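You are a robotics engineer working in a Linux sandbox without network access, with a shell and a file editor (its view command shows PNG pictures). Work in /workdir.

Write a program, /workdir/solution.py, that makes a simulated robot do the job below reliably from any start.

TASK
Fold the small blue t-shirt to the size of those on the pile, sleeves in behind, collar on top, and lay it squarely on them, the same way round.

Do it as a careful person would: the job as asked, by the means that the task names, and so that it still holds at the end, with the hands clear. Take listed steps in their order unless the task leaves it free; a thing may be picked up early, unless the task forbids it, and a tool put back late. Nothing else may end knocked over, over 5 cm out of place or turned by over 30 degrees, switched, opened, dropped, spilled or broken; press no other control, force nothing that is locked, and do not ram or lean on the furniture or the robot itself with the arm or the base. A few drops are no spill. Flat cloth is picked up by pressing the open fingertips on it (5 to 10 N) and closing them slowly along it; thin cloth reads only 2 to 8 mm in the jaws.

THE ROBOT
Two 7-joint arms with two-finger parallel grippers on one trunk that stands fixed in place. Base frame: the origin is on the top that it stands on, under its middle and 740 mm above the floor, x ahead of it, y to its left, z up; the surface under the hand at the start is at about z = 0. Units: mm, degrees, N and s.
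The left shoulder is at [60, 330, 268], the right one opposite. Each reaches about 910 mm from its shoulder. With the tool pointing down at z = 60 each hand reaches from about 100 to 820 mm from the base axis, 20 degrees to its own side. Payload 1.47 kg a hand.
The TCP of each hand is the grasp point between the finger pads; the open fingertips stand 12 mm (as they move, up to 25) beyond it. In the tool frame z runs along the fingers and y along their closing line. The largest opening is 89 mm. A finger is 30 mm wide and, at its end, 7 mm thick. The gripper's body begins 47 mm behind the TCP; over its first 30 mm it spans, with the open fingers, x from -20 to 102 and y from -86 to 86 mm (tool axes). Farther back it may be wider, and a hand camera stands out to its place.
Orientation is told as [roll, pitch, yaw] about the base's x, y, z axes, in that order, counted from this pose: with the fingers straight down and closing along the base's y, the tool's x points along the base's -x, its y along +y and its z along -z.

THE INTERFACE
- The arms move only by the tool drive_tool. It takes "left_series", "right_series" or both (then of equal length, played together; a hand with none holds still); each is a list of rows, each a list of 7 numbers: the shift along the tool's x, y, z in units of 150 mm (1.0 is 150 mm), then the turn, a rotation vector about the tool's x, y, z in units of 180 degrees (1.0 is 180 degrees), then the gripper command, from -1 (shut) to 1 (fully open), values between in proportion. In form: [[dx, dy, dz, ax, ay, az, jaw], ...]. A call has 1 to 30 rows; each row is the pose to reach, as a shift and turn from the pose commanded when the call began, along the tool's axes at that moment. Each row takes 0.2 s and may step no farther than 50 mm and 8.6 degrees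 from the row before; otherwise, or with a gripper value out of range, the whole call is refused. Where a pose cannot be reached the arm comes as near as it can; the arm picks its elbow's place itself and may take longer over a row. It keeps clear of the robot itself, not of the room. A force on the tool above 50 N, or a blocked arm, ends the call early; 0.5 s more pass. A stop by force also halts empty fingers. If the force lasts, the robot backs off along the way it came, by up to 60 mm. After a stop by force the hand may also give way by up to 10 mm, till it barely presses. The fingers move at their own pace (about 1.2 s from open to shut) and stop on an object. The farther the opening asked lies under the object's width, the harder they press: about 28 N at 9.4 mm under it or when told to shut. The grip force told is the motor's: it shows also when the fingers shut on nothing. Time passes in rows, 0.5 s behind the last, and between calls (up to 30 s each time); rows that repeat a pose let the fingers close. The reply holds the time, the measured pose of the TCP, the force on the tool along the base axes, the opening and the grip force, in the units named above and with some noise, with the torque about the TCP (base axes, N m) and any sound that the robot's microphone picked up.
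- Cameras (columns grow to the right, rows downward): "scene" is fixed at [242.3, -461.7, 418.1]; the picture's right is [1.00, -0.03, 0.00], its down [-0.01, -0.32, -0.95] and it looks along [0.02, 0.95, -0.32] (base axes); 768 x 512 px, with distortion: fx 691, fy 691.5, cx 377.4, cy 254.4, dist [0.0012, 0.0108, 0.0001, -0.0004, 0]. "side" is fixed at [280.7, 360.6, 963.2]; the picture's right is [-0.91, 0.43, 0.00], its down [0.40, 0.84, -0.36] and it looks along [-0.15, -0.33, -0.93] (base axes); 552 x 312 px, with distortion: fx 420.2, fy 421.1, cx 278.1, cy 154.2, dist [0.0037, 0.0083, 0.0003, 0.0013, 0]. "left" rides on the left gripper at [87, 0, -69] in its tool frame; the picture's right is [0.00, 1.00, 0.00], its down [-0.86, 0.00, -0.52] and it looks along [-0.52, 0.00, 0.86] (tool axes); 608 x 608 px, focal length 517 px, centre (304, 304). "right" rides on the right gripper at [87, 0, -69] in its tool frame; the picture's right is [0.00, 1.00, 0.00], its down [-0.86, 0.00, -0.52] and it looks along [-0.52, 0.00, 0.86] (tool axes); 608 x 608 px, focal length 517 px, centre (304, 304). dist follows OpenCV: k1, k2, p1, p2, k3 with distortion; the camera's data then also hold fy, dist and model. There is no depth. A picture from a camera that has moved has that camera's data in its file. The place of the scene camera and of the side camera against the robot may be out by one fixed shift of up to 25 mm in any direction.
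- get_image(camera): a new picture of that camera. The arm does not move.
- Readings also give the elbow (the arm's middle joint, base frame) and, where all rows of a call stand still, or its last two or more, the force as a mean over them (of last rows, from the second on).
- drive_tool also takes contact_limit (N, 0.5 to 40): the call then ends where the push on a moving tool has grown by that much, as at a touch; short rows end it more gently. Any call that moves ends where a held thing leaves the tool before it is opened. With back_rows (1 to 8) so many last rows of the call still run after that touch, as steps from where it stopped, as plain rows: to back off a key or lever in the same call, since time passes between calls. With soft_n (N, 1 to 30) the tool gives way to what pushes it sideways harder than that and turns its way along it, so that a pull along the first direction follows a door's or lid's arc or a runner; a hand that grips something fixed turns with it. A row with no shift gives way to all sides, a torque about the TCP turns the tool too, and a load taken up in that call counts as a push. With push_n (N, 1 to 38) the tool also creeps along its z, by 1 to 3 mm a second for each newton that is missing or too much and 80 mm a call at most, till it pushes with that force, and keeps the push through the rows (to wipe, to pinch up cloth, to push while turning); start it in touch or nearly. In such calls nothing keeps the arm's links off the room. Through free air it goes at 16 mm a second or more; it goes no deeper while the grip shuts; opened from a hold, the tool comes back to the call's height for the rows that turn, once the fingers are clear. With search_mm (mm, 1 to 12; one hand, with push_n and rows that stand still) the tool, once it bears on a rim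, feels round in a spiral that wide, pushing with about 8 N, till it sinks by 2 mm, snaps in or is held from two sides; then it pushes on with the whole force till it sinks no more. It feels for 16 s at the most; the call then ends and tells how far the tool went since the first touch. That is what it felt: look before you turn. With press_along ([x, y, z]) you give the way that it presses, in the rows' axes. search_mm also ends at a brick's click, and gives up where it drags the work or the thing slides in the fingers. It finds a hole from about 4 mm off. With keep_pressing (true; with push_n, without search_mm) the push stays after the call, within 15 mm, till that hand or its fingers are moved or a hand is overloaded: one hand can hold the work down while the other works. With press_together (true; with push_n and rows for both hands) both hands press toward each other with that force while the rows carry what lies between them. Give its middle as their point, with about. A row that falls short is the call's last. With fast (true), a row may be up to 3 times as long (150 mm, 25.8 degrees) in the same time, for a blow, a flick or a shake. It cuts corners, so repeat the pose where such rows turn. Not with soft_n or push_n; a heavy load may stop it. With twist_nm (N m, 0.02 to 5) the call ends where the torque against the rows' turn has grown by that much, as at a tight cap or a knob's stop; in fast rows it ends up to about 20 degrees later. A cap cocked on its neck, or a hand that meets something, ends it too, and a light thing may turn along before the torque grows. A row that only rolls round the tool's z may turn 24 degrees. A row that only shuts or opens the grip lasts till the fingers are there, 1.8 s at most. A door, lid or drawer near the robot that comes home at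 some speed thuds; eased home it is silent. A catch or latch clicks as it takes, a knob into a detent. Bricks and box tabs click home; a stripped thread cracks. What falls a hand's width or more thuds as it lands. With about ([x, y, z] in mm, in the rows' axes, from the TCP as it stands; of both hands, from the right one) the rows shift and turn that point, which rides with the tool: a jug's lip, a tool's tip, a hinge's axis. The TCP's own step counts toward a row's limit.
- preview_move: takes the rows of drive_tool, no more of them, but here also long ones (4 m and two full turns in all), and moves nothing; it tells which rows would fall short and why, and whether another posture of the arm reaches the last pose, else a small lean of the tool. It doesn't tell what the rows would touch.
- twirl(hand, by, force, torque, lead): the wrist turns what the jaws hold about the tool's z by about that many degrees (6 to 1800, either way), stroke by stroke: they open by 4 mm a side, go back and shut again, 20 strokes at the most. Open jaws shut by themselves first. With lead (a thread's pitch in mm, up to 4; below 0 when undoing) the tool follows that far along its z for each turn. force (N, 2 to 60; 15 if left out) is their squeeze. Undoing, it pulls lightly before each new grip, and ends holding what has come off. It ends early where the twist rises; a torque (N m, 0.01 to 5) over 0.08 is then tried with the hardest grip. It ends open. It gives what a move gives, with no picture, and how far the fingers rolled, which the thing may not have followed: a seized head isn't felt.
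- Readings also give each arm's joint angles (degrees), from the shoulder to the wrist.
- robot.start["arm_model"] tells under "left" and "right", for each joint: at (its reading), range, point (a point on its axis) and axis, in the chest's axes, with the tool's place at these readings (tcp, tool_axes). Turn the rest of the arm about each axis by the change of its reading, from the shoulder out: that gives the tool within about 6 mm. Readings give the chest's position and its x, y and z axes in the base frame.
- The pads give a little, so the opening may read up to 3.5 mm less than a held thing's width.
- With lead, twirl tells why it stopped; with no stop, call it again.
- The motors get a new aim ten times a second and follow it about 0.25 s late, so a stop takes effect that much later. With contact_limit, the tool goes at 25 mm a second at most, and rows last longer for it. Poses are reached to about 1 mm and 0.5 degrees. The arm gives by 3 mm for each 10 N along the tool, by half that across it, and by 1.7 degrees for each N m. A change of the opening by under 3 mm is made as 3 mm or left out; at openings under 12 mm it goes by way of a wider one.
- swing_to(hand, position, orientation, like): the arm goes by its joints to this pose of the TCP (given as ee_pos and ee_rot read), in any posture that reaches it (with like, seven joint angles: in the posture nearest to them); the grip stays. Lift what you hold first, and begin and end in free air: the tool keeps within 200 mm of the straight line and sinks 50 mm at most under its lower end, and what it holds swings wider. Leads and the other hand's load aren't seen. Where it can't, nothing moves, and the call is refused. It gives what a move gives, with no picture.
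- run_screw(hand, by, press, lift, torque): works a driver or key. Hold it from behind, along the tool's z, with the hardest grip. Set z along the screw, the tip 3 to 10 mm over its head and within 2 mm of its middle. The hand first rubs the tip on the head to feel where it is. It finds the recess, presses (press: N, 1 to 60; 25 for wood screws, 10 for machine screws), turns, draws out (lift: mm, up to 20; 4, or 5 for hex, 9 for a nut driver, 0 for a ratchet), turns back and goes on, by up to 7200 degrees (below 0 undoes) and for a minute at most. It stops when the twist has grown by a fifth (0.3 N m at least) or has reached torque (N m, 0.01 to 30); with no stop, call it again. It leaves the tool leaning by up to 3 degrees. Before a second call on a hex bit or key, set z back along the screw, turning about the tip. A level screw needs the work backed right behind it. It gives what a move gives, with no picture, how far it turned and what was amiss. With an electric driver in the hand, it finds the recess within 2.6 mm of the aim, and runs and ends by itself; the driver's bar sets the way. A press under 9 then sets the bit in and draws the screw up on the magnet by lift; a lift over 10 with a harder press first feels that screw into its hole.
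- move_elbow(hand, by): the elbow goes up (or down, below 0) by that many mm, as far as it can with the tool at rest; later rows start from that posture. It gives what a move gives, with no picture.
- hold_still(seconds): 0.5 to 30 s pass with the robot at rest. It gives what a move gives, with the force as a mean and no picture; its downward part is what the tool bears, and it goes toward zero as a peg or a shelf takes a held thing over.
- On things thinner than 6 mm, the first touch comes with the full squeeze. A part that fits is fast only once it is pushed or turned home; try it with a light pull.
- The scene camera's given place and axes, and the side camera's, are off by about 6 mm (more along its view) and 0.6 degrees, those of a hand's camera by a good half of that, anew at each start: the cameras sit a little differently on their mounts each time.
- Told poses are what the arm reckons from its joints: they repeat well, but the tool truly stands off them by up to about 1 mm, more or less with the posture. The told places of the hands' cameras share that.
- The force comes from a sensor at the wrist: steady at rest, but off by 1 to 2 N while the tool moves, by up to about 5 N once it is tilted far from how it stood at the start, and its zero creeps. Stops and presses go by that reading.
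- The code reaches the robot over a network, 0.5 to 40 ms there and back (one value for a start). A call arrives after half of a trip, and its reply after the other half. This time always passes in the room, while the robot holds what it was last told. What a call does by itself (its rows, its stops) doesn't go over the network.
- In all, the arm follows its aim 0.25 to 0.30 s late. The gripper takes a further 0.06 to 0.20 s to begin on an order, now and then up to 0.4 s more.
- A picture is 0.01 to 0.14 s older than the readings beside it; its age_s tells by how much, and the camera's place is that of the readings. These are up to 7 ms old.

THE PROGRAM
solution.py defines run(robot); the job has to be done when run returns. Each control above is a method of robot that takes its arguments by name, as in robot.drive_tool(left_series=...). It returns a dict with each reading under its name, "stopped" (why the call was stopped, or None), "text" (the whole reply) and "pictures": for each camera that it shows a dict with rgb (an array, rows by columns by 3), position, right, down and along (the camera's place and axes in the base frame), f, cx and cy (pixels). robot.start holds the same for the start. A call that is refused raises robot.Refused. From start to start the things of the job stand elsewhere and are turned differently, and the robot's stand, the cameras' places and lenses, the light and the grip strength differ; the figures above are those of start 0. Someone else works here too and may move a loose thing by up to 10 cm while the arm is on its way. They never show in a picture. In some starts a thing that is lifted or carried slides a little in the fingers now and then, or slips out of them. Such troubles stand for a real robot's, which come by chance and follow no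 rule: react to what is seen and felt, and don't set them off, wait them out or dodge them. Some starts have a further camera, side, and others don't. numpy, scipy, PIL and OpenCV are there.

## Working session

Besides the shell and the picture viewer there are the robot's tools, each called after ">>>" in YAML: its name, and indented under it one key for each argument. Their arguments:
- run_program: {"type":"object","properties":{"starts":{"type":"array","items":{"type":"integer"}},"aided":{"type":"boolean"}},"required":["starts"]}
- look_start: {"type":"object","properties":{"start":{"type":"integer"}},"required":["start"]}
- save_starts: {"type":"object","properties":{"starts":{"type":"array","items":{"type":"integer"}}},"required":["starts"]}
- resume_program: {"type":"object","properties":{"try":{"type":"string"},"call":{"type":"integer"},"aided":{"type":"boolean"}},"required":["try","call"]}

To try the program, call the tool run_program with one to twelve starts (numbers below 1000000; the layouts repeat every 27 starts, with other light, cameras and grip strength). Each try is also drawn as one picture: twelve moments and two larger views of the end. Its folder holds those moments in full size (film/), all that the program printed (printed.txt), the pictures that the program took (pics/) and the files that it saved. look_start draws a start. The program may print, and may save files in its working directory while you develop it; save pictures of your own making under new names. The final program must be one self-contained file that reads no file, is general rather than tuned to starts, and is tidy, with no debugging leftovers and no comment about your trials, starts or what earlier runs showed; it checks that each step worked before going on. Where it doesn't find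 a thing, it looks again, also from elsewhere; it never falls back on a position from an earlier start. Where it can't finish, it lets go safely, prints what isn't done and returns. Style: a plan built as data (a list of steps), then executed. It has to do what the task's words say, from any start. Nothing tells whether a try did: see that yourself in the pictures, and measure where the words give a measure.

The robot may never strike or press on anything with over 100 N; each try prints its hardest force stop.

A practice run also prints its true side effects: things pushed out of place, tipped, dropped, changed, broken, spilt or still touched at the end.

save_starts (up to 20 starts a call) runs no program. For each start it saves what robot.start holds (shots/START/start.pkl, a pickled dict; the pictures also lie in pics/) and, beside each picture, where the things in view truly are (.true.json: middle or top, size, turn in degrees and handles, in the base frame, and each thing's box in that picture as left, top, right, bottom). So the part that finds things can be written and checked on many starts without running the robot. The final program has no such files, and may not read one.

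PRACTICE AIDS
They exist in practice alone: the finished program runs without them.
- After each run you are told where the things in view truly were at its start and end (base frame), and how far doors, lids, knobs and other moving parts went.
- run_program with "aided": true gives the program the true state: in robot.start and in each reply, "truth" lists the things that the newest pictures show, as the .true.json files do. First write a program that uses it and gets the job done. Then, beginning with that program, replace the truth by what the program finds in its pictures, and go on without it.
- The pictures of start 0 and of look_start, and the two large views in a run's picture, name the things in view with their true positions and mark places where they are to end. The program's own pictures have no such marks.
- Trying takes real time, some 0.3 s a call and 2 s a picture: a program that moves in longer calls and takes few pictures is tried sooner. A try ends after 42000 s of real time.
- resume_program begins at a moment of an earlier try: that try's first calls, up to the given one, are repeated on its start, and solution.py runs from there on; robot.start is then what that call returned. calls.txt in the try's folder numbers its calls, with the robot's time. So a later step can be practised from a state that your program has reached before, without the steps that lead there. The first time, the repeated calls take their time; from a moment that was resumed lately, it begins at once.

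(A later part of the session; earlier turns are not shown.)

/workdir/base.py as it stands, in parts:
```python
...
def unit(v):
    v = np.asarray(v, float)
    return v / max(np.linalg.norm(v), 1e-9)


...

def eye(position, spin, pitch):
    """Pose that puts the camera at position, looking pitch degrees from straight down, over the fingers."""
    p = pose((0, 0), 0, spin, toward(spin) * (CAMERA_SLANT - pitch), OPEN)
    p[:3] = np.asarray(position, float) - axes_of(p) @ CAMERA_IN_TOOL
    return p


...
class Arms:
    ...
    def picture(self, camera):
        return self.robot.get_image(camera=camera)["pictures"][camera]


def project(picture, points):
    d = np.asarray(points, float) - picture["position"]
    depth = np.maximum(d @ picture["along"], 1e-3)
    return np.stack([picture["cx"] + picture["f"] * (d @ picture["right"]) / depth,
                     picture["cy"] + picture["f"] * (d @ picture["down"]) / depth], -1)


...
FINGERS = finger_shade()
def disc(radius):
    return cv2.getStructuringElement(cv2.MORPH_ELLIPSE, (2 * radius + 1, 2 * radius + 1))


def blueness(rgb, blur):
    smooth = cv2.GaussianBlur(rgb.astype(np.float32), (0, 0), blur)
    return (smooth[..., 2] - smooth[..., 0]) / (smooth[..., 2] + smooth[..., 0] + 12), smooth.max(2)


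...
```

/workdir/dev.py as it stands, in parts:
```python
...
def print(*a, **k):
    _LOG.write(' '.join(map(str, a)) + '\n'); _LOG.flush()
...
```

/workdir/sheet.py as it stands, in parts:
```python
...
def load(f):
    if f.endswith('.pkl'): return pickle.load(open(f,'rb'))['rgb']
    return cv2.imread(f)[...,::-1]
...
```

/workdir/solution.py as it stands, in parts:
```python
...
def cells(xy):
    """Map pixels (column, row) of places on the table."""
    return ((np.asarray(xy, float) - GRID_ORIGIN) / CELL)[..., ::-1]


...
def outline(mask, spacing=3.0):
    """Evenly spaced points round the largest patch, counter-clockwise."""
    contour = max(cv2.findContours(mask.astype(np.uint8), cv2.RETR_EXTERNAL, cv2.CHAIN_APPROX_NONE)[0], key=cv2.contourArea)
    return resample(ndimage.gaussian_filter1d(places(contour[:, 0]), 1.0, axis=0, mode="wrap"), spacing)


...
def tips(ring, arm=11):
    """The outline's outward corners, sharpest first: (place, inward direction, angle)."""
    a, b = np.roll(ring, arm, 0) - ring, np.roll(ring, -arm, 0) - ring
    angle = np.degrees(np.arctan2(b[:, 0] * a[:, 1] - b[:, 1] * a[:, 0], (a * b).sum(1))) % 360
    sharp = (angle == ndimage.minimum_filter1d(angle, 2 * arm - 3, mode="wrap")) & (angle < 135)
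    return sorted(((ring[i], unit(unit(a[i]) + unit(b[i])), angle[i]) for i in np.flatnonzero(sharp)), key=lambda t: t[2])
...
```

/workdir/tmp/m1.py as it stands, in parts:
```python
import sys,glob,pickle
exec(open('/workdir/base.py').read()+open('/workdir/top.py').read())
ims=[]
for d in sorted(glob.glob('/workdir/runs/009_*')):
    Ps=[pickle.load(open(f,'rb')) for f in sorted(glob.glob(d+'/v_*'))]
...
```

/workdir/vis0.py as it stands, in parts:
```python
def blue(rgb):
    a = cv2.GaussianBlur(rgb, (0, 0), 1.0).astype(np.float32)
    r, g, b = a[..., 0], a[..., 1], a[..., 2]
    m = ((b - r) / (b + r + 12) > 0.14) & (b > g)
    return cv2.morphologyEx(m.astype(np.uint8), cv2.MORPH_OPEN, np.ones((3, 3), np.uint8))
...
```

View /workdir/tmp/s.png

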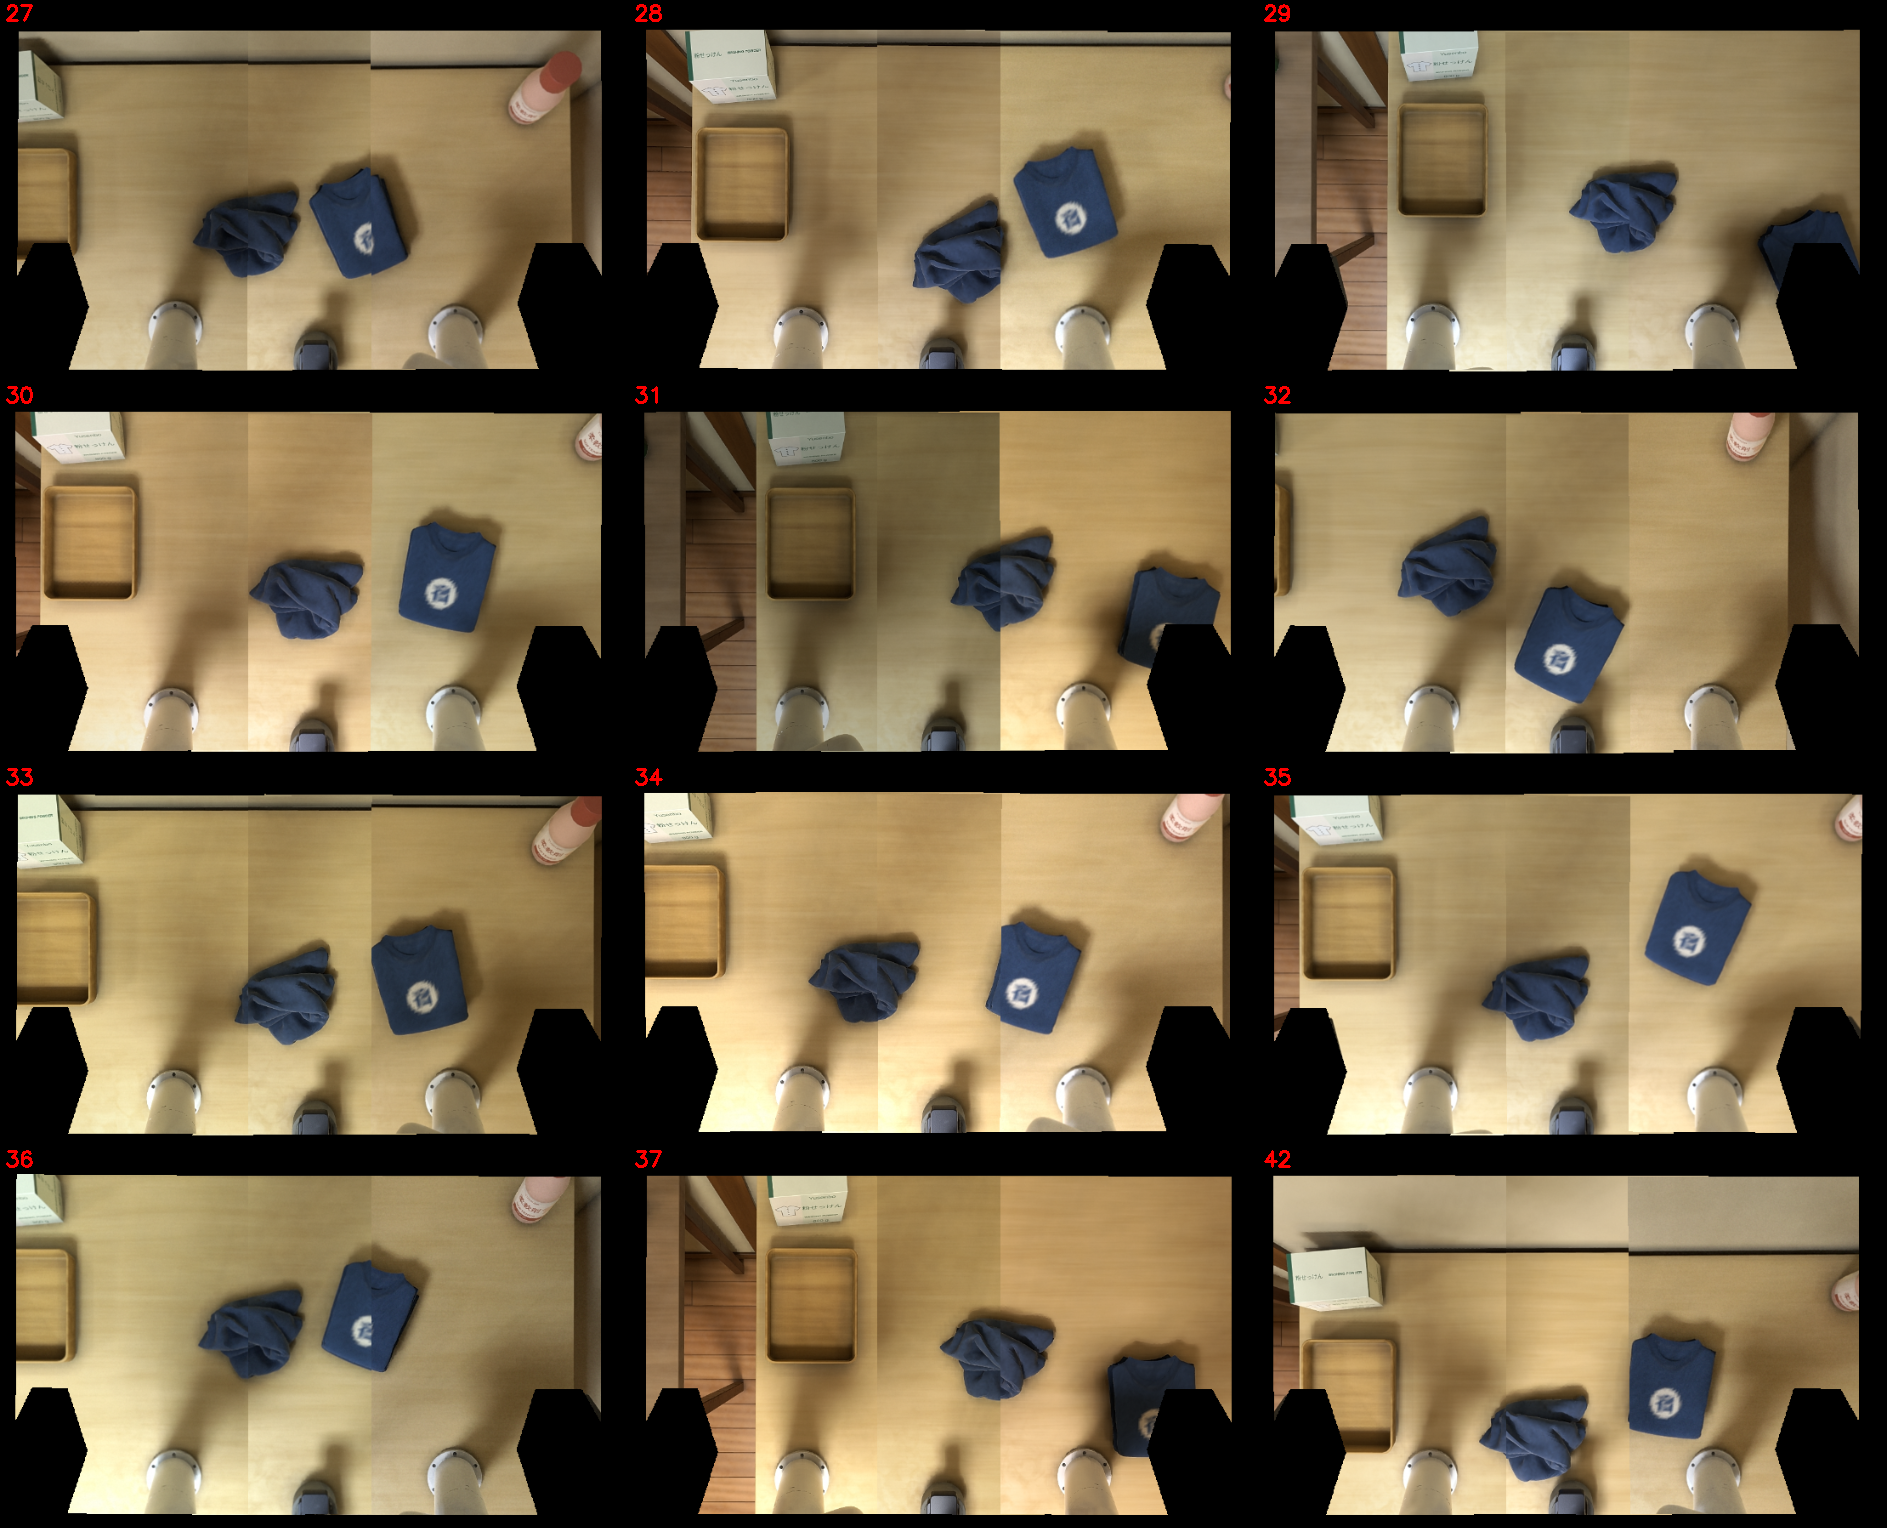

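```bash
cd /workdir; cat > top.py <<'E'


# The table is mapped in square cells; rows run along x and columns along y.

CELL = 2.0
GRID_ORIGIN = np.array([-100.0, -900.0])
GRID_SHAPE = (500, 900)


def cells(xy):
    """Map pixels (column, row) of places on the table."""
    return ((np.asarray(xy, float) - GRID_ORIGIN) / CELL)[..., ::-1]


def places(pixels):
    return np.asarray(pixels, float)[..., ::-1] * CELL + GRID_ORIGIN


GRID = places(np.dstack(np.indices(GRID_SHAPE)[::-1]))


def sample(grid, xy):
    where = np.moveaxis(cells(xy)[..., ::-1], -1, 0)
    return ndimage.map_coordinates(grid, where.reshape(2, -1), order=1, mode="nearest").reshape(where.shape[1:])


def filled(polygon):
    mask = np.zeros(GRID_SHAPE, np.uint8)
    cv2.fillPoly(mask, [np.round(cells(polygon) * 8).astype(np.int32)], 1, shift=3)
    return mask.astype(bool)


def depth_in(mask):
    """Distance to the mask's edge, below zero outside of it."""
    inside, outside = (cv2.distanceTransform(m.astype(np.uint8), cv2.DIST_L2, 5) for m in (mask, ~mask))
    return np.where(mask, inside - 0.5, 0.5 - outside) * CELL


def patches(mask, least):
    """The connected parts of at least that area, largest first."""
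    labels, _ = ndimage.label(mask)
    areas = np.bincount(labels.ravel())[1:] * CELL ** 2
    return [labels == i + 1 for i in np.argsort(-areas) if areas[i] >= least]


class View:
    """A picture as a map of the plane at height z."""

    def __init__(self, picture, z):
        self.picture = picture
        self.eye = np.asarray(picture["position"], float)
        uv = np.clip(project(picture, np.dstack([GRID, np.full(GRID_SHAPE, z)])), -50, 700).astype(np.float32)
        clear = cv2.erode((~FINGERS).astype(np.uint8), disc(2), borderValue=0)
        self.rgb = cv2.remap(picture["rgb"], uv, None, cv2.INTER_LINEAR, borderMode=cv2.BORDER_REPLICATE)
        self.seen = cv2.remap(clear, uv, None, cv2.INTER_NEAREST).astype(bool)
        self.blue, self.bright = blueness(self.rgb, 0.6)
        self.cloth = self.find_cloth()

    def find_cloth(self):
        bluish = (self.blue > 0.0) & (self.bright > 8) & self.seen
        labels, count = ndimage.label(cv2.morphologyEx(bluish.astype(np.uint8), cv2.MORPH_OPEN, disc(1)))
        index = np.arange(count + 1)
        dyed = ndimage.sum(self.blue > 0.16, labels, index) > np.maximum(150, 0.5 * np.bincount(labels.ravel()))
        dyed[0] = False
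        return ndimage.binary_fill_holes(dyed[labels])

    def logo(self, patch):
        """Where the pale print shows on a patch of cloth."""
        inner = depth_in(patch) > 5
        pale = (self.bright > 1.3 * np.median(self.bright[patch])) & (self.blue < 0.4 * np.median(self.blue[patch]))
        return cv2.morphologyEx((inner & pale).astype(np.uint8), cv2.MORPH_OPEN, disc(1)).astype(bool)

    def whole(self, patch):
        return not (cv2.dilate(patch.astype(np.uint8), disc(2)).astype(bool) & ~self.seen).any()

    def edges(self):
        shade = np.log(cv2.GaussianBlur(self.rgb.astype(np.float32), (0, 0), 1.3) + 10)
        slope = np.hypot(*np.gradient(shade, axis=(0, 1))).max(2)
        return slope > 0.028


def outline(mask, spacing=3.0):
    """Evenly spaced points round the largest patch, counter-clockwise."""
    contours = cv2.findContours(mask.astype(np.uint8), cv2.RETR_EXTERNAL, cv2.CHAIN_APPROX_NONE)[0]
    contour = places(max(contours, key=cv2.contourArea)[:, 0])
    return resample(ndimage.gaussian_filter1d(contour, 1.0, axis=0, mode="wrap"), spacing)


def resample(polygon, spacing):
    if cv2.contourArea(polygon.astype(np.float32), oriented=True) < 0:
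        polygon = polygon[::-1]
    ring = np.vstack([polygon, polygon[:1]])
    run = np.r_[0, np.cumsum(np.linalg.norm(np.diff(ring, axis=0), axis=1))]
    at = np.linspace(0, run[-1], int(run[-1] / spacing), endpoint=False)
    return np.stack([np.interp(at, run, ring[:, 0]), np.interp(at, run, ring[:, 1])], 1)


def tips(ring, arm=11):
    """The outline's outward corners, sharpest first: (place, inward direction, angle)."""
    a, b = np.roll(ring, arm, 0) - ring, np.roll(ring, -arm, 0) - ring
    angle = np.degrees(np.arctan2(b[:, 0] * a[:, 1] - b[:, 1] * a[:, 0], (a * b).sum(1))) % 360
    sharp = (angle == ndimage.minimum_filter1d(angle, 2 * arm - 3, mode="wrap")) & (angle < 135)
    found = [(ring[i], unit(unit(a[i]) + unit(b[i])), angle[i]) for i in np.flatnonzero(sharp)]
    return sorted(found, key=lambda tip: tip[2])


def merged(views, layers):
    """Takes each cell from the view that sees it most squarely."""
    distance = [np.where(v.seen, np.linalg.norm(GRID - v.eye[:2], axis=2), 1e6) for v in views]
    return np.choose(np.argmin(distance, axis=0), layers) & (np.min(distance, axis=0) < 1e6)


def bare_top(views, shirt):
    """The table top that lies open round the shirt, and under it."""
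    cloth = np.any([v.cloth for v in views], axis=0)
    near_shirt = depth_in(shirt) > -45
    blocked = merged(views, [v.edges() for v in views]) | ~np.any([v.seen for v in views], axis=0)
    blocked &= depth_in(cloth) < -25
    blocked &= ~near_shirt
    wide = depth_in(~blocked) > 30
    labels, _ = ndimage.label(wide)
    return depth_in(labels == np.bincount(labels[shirt & wide]).argmax()) > -30
E
cat > tmp/m2.py <<'E'
import sys,glob,pickle,time
exec(open('/workdir/base.py').read()+open('/workdir/top.py').read())
ims=[]
for d in sorted(glob.glob('/workdir/runs/009_*')):
    Ps=[pickle.load(open(f,'rb')) for f in sorted(glob.glob(d+'/v_*'))]
    t=time.time()
    V=[View(P,0) for P in (Ps[0],Ps[1],Ps[3])]
    c=Ps[4]['truth'][0]['centre'][:2]; v=View(Ps[4],10)
    shirt=[p for p in patches(v.cloth,5000) if sample(p*1.,c)>.5][0]
    free=bare_top(V,shirt); print(time.time()-t, shirt.sum()*4)
    out=np.dstack([np.choose(np.argmin([np.where(v.seen,np.linalg.norm(GRID-v.eye[:2],axis=2),1e6) for v in V],0),[v.rgb[...,k] for v in V]) for k in range(3)])
    out[~free]//=3; out[merged(V,[v.edges() for v in V])]=(255,0,0); out[merged(V,[v.cloth for v in V]),1]=200
    ims.append(cv2.putText(cv2.resize(out[::-1,::-1][30:480,80:820],None,fx=.7,fy=.7,interpolation=cv2.INTER_AREA),d[-2:],(5,20),0,0.7,(255,255,0),2))
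cv2.imwrite('/workdir/tmp/s.png',np.vstack([np.hstack(ims[i:i+3]) for i in range(0,12,3)])[...,::-1])
E
python tmp/m2.py
```

```text
0.3291330337524414 32480
0.3031628131866455 34136
0.2958090305328369 33788
0.30085277557373047 33300
0.298281192779541 32224
0.2976551055908203 34164
0.29384350776672363 32668
0.27777886390686035 31824
0.2867107391357422 33008
0.2795684337615967 33480Traceback (most recent call last):
  File "/workdir/tmp/m2.py", line 9, in <module>
    shirt=[p for p in patches(v.cloth,5000) if sample(p*1.,c)>.5][0]
          ~~~~~~~~~~~~~~~~~~~~~~~~~~~~~~~~~~~~~~~~~~~~~~~~~~~~~~~^^^
IndexError: list index out of range
```

View /workdir/tmp/s.png

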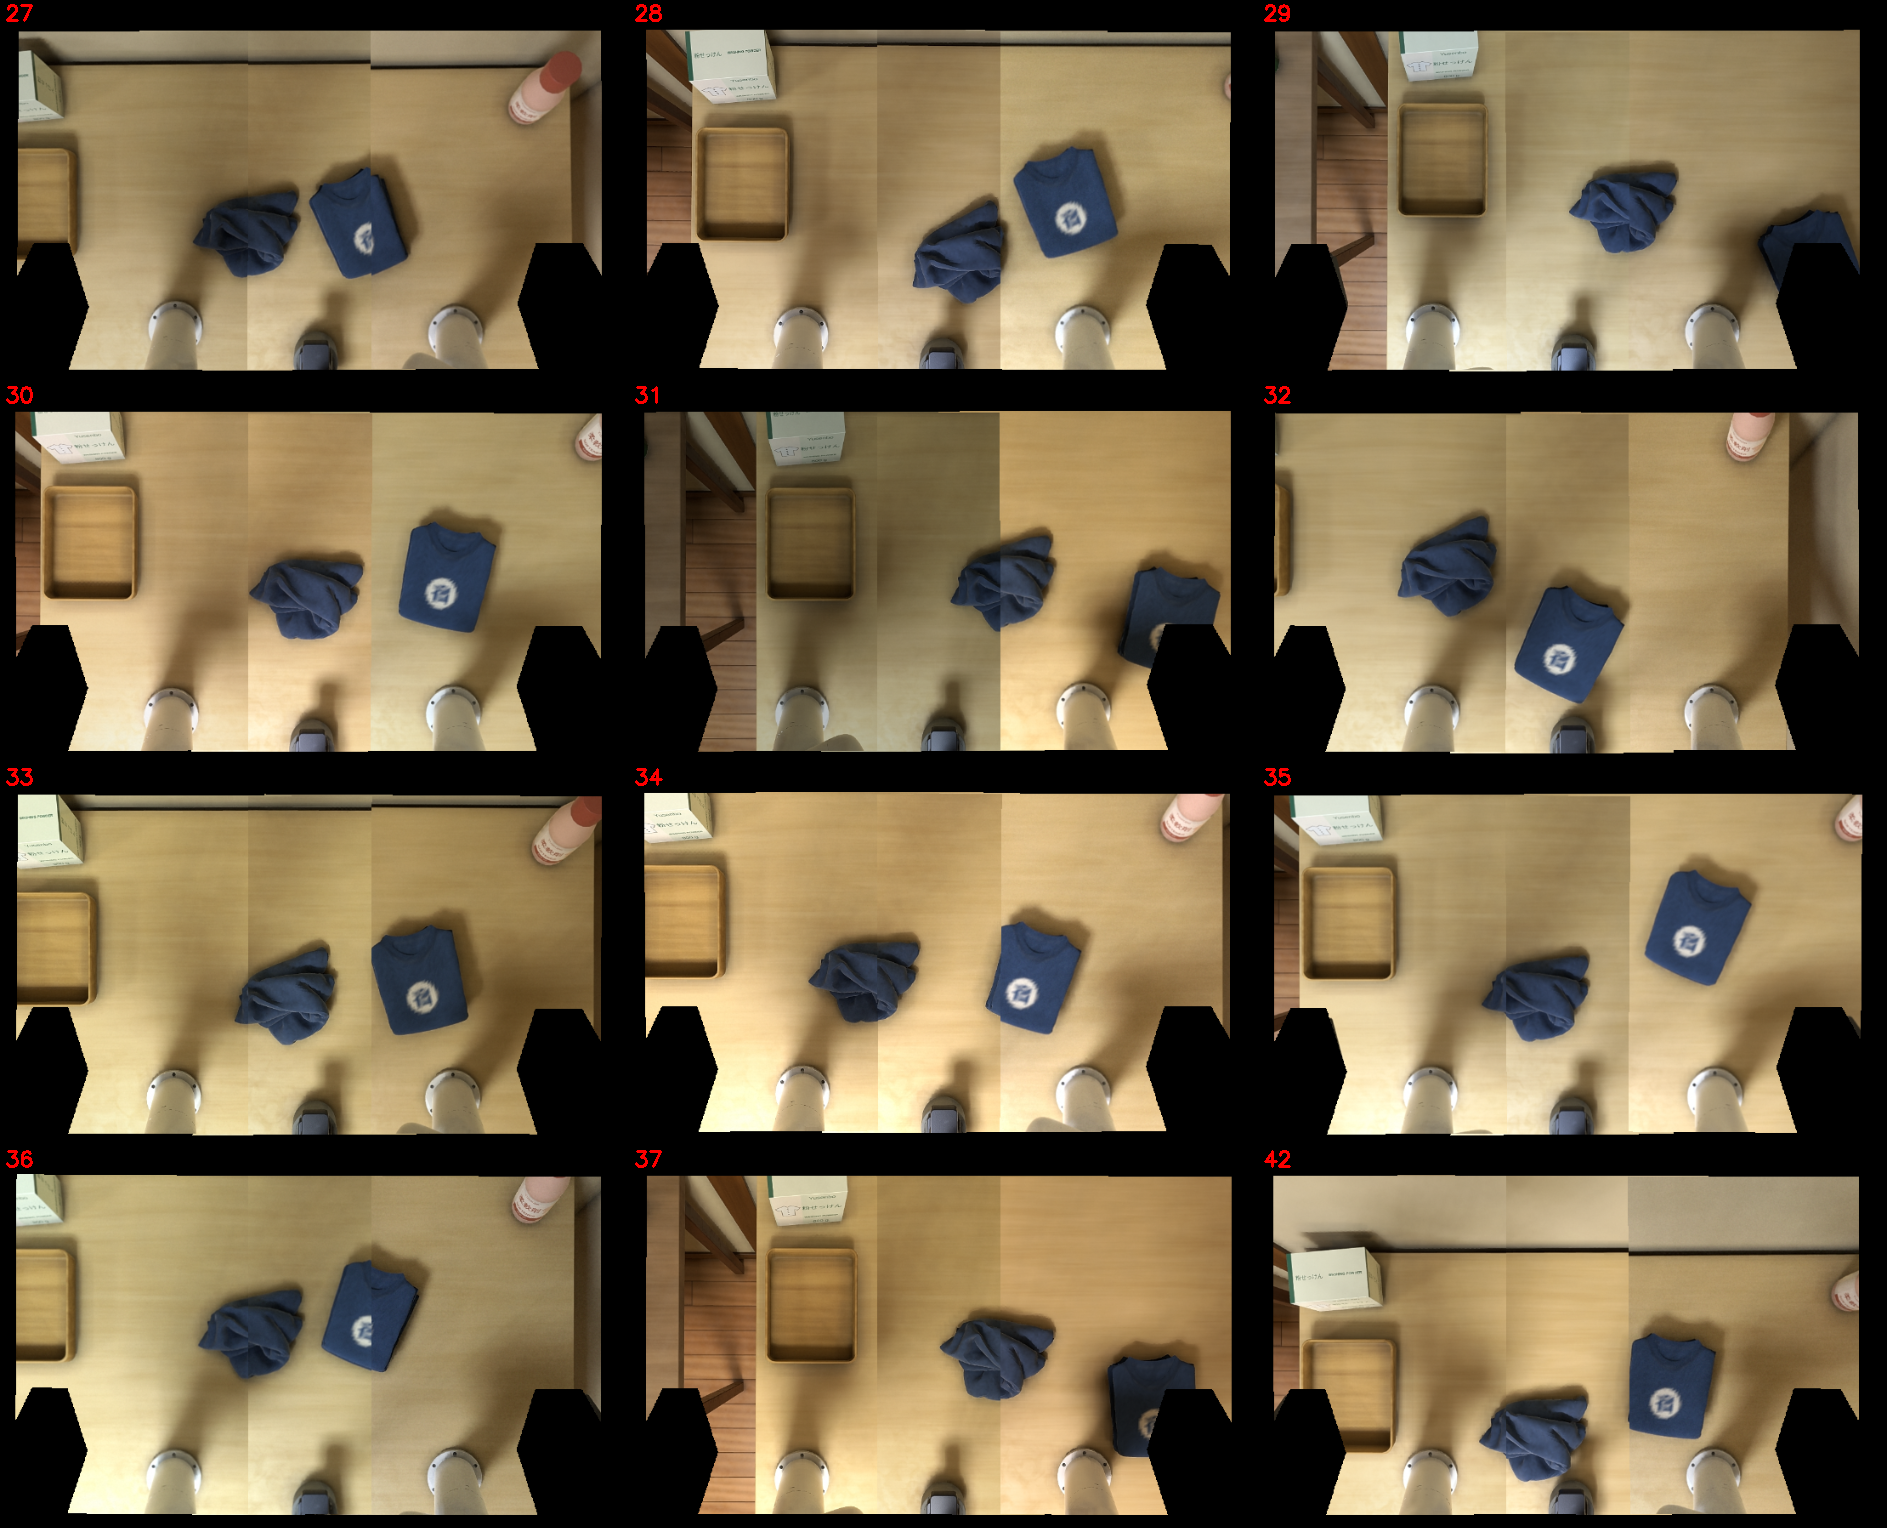

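```bash
cd /workdir; cat > tmp/m3.py <<'E'
import sys,glob,pickle,time
exec(open('/workdir/base.py').read()+open('/workdir/top.py').read())
for d in sorted(glob.glob('/workdir/runs/009_*')):
    Ps=[pickle.load(open(f,'rb')) for f in sorted(glob.glob(d+'/v_*'))]
    T=Ps[4]['truth']; o=d[-2:]
    for P,z in ((Ps[4],20),(Ps[2],62)):
        v=View(P,z); r=np.linalg.norm(GRID-P['position'][:2],axis=2); m=r<60
        o+=f" | cloth {np.percentile(v.blue[m],[10,50]).round(2)} V{np.median(v.bright[m]):.0f} table {np.percentile(v.blue[v.seen&(v.bright>100)],[10,50,90]).round(2)} V{np.median(v.bright[v.seen]):.0f}"
    print(o)
E
python tmp/m3.py
```

```text
27 | cloth [0.13 0.21] V62 table [-0.28 -0.25 -0.18] V160 | cloth [-0.    0.29] V82 table [-0.28 -0.25 -0.18] V166
28 | cloth [0.15 0.24] V83 table [-0.28 -0.24 -0.17] V159 | cloth [-0.   0.3] V88 table [-0.29 -0.23 -0.15] V168
29 | cloth [0.23 0.3 ] V82 table [-0.23 -0.19 -0.12] V149 | cloth [0.02 0.3 ] V86 table [-0.26 -0.22 -0.18] V144
30 | cloth [0.09 0.2 ] V71 table [-0.29 -0.26 -0.2 ] V170 | cloth [0.  0.3] V90 table [-0.3  -0.22 -0.15] V176
31 | cloth [0.13 0.24] V49 table [-0.28 -0.26 -0.18] V114 | cloth [-0.1  0.2] V81 table [-0.35 -0.31 -0.27] V177
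32 | cloth [0.18 0.25] V74 table [-0.28 -0.23 -0.18] V147 | cloth [-0.02  0.28] V88 table [-0.3  -0.25 -0.16] V152
33 | cloth [0.11 0.22] V90 table [-0.31 -0.28 -0.19] V173 | cloth [-0.06  0.23] V79 table [-0.37 -0.29 -0.22] V175
34 | cloth [0.11 0.19] V68 table [-0.3  -0.27 -0.22] V188 | cloth [-0.02  0.28] V92 table [-0.28 -0.23 -0.18] V184
35 | cloth [0.16 0.24] V76 table [-0.26 -0.22 -0.17] V174 | cloth [-0.01  0.29] V86 table [-0.26 -0.23 -0.17] V172
36 | cloth [0.17 0.24] V81 table [-0.26 -0.22 -0.17] V172 | cloth [0.  0.3] V89 table [-0.25 -0.23 -0.16] V161
37 | cloth [0.08 0.15] V53 table [-0.35 -0.32 -0.25] V152 | cloth [-0.12  0.12] V52 table [-0.35 -0.32 -0.26] V144
42 | cloth [0.16 0.23] V104 table [-0.34 -0.25 -0.13] V160 | cloth [-0.02  0.27] V80 table [-0.35 -0.24 -0.16] V166
```

```bash
cd /workdir; python - <<'E'
s=open('top.py').read()
s=s.replace("""        self.blue, self.bright = blueness(self.rgb, 0.6)
""","""        blue, self.bright = blueness(self.rgb, 0.6)
        wood = blue[self.seen & (blue < -0.08)]
        self.blue = blue - (np.median(wood) if len(wood) else -0.25)
""")
s=s.replace("(self.blue > 0.0)","(self.blue > 0.25)").replace("ndimage.sum(self.blue > 0.16, labels, index) > np.maximum(150, 0.5 *","ndimage.sum(self.blue > 0.37, labels, index) > np.maximum(150, 0.4 *")
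s=s.replace("(self.blue < 0.4 * np.median(self.blue[patch]))","(self.blue < 0.7 * np.median(self.blue[patch]))")
open('top.py','w').write(s)
E
rm tmp/s.png; python tmp/m2.py | tail -2
```

```text
0.3114900588989258 33972
0.3019249439239502 33708
```

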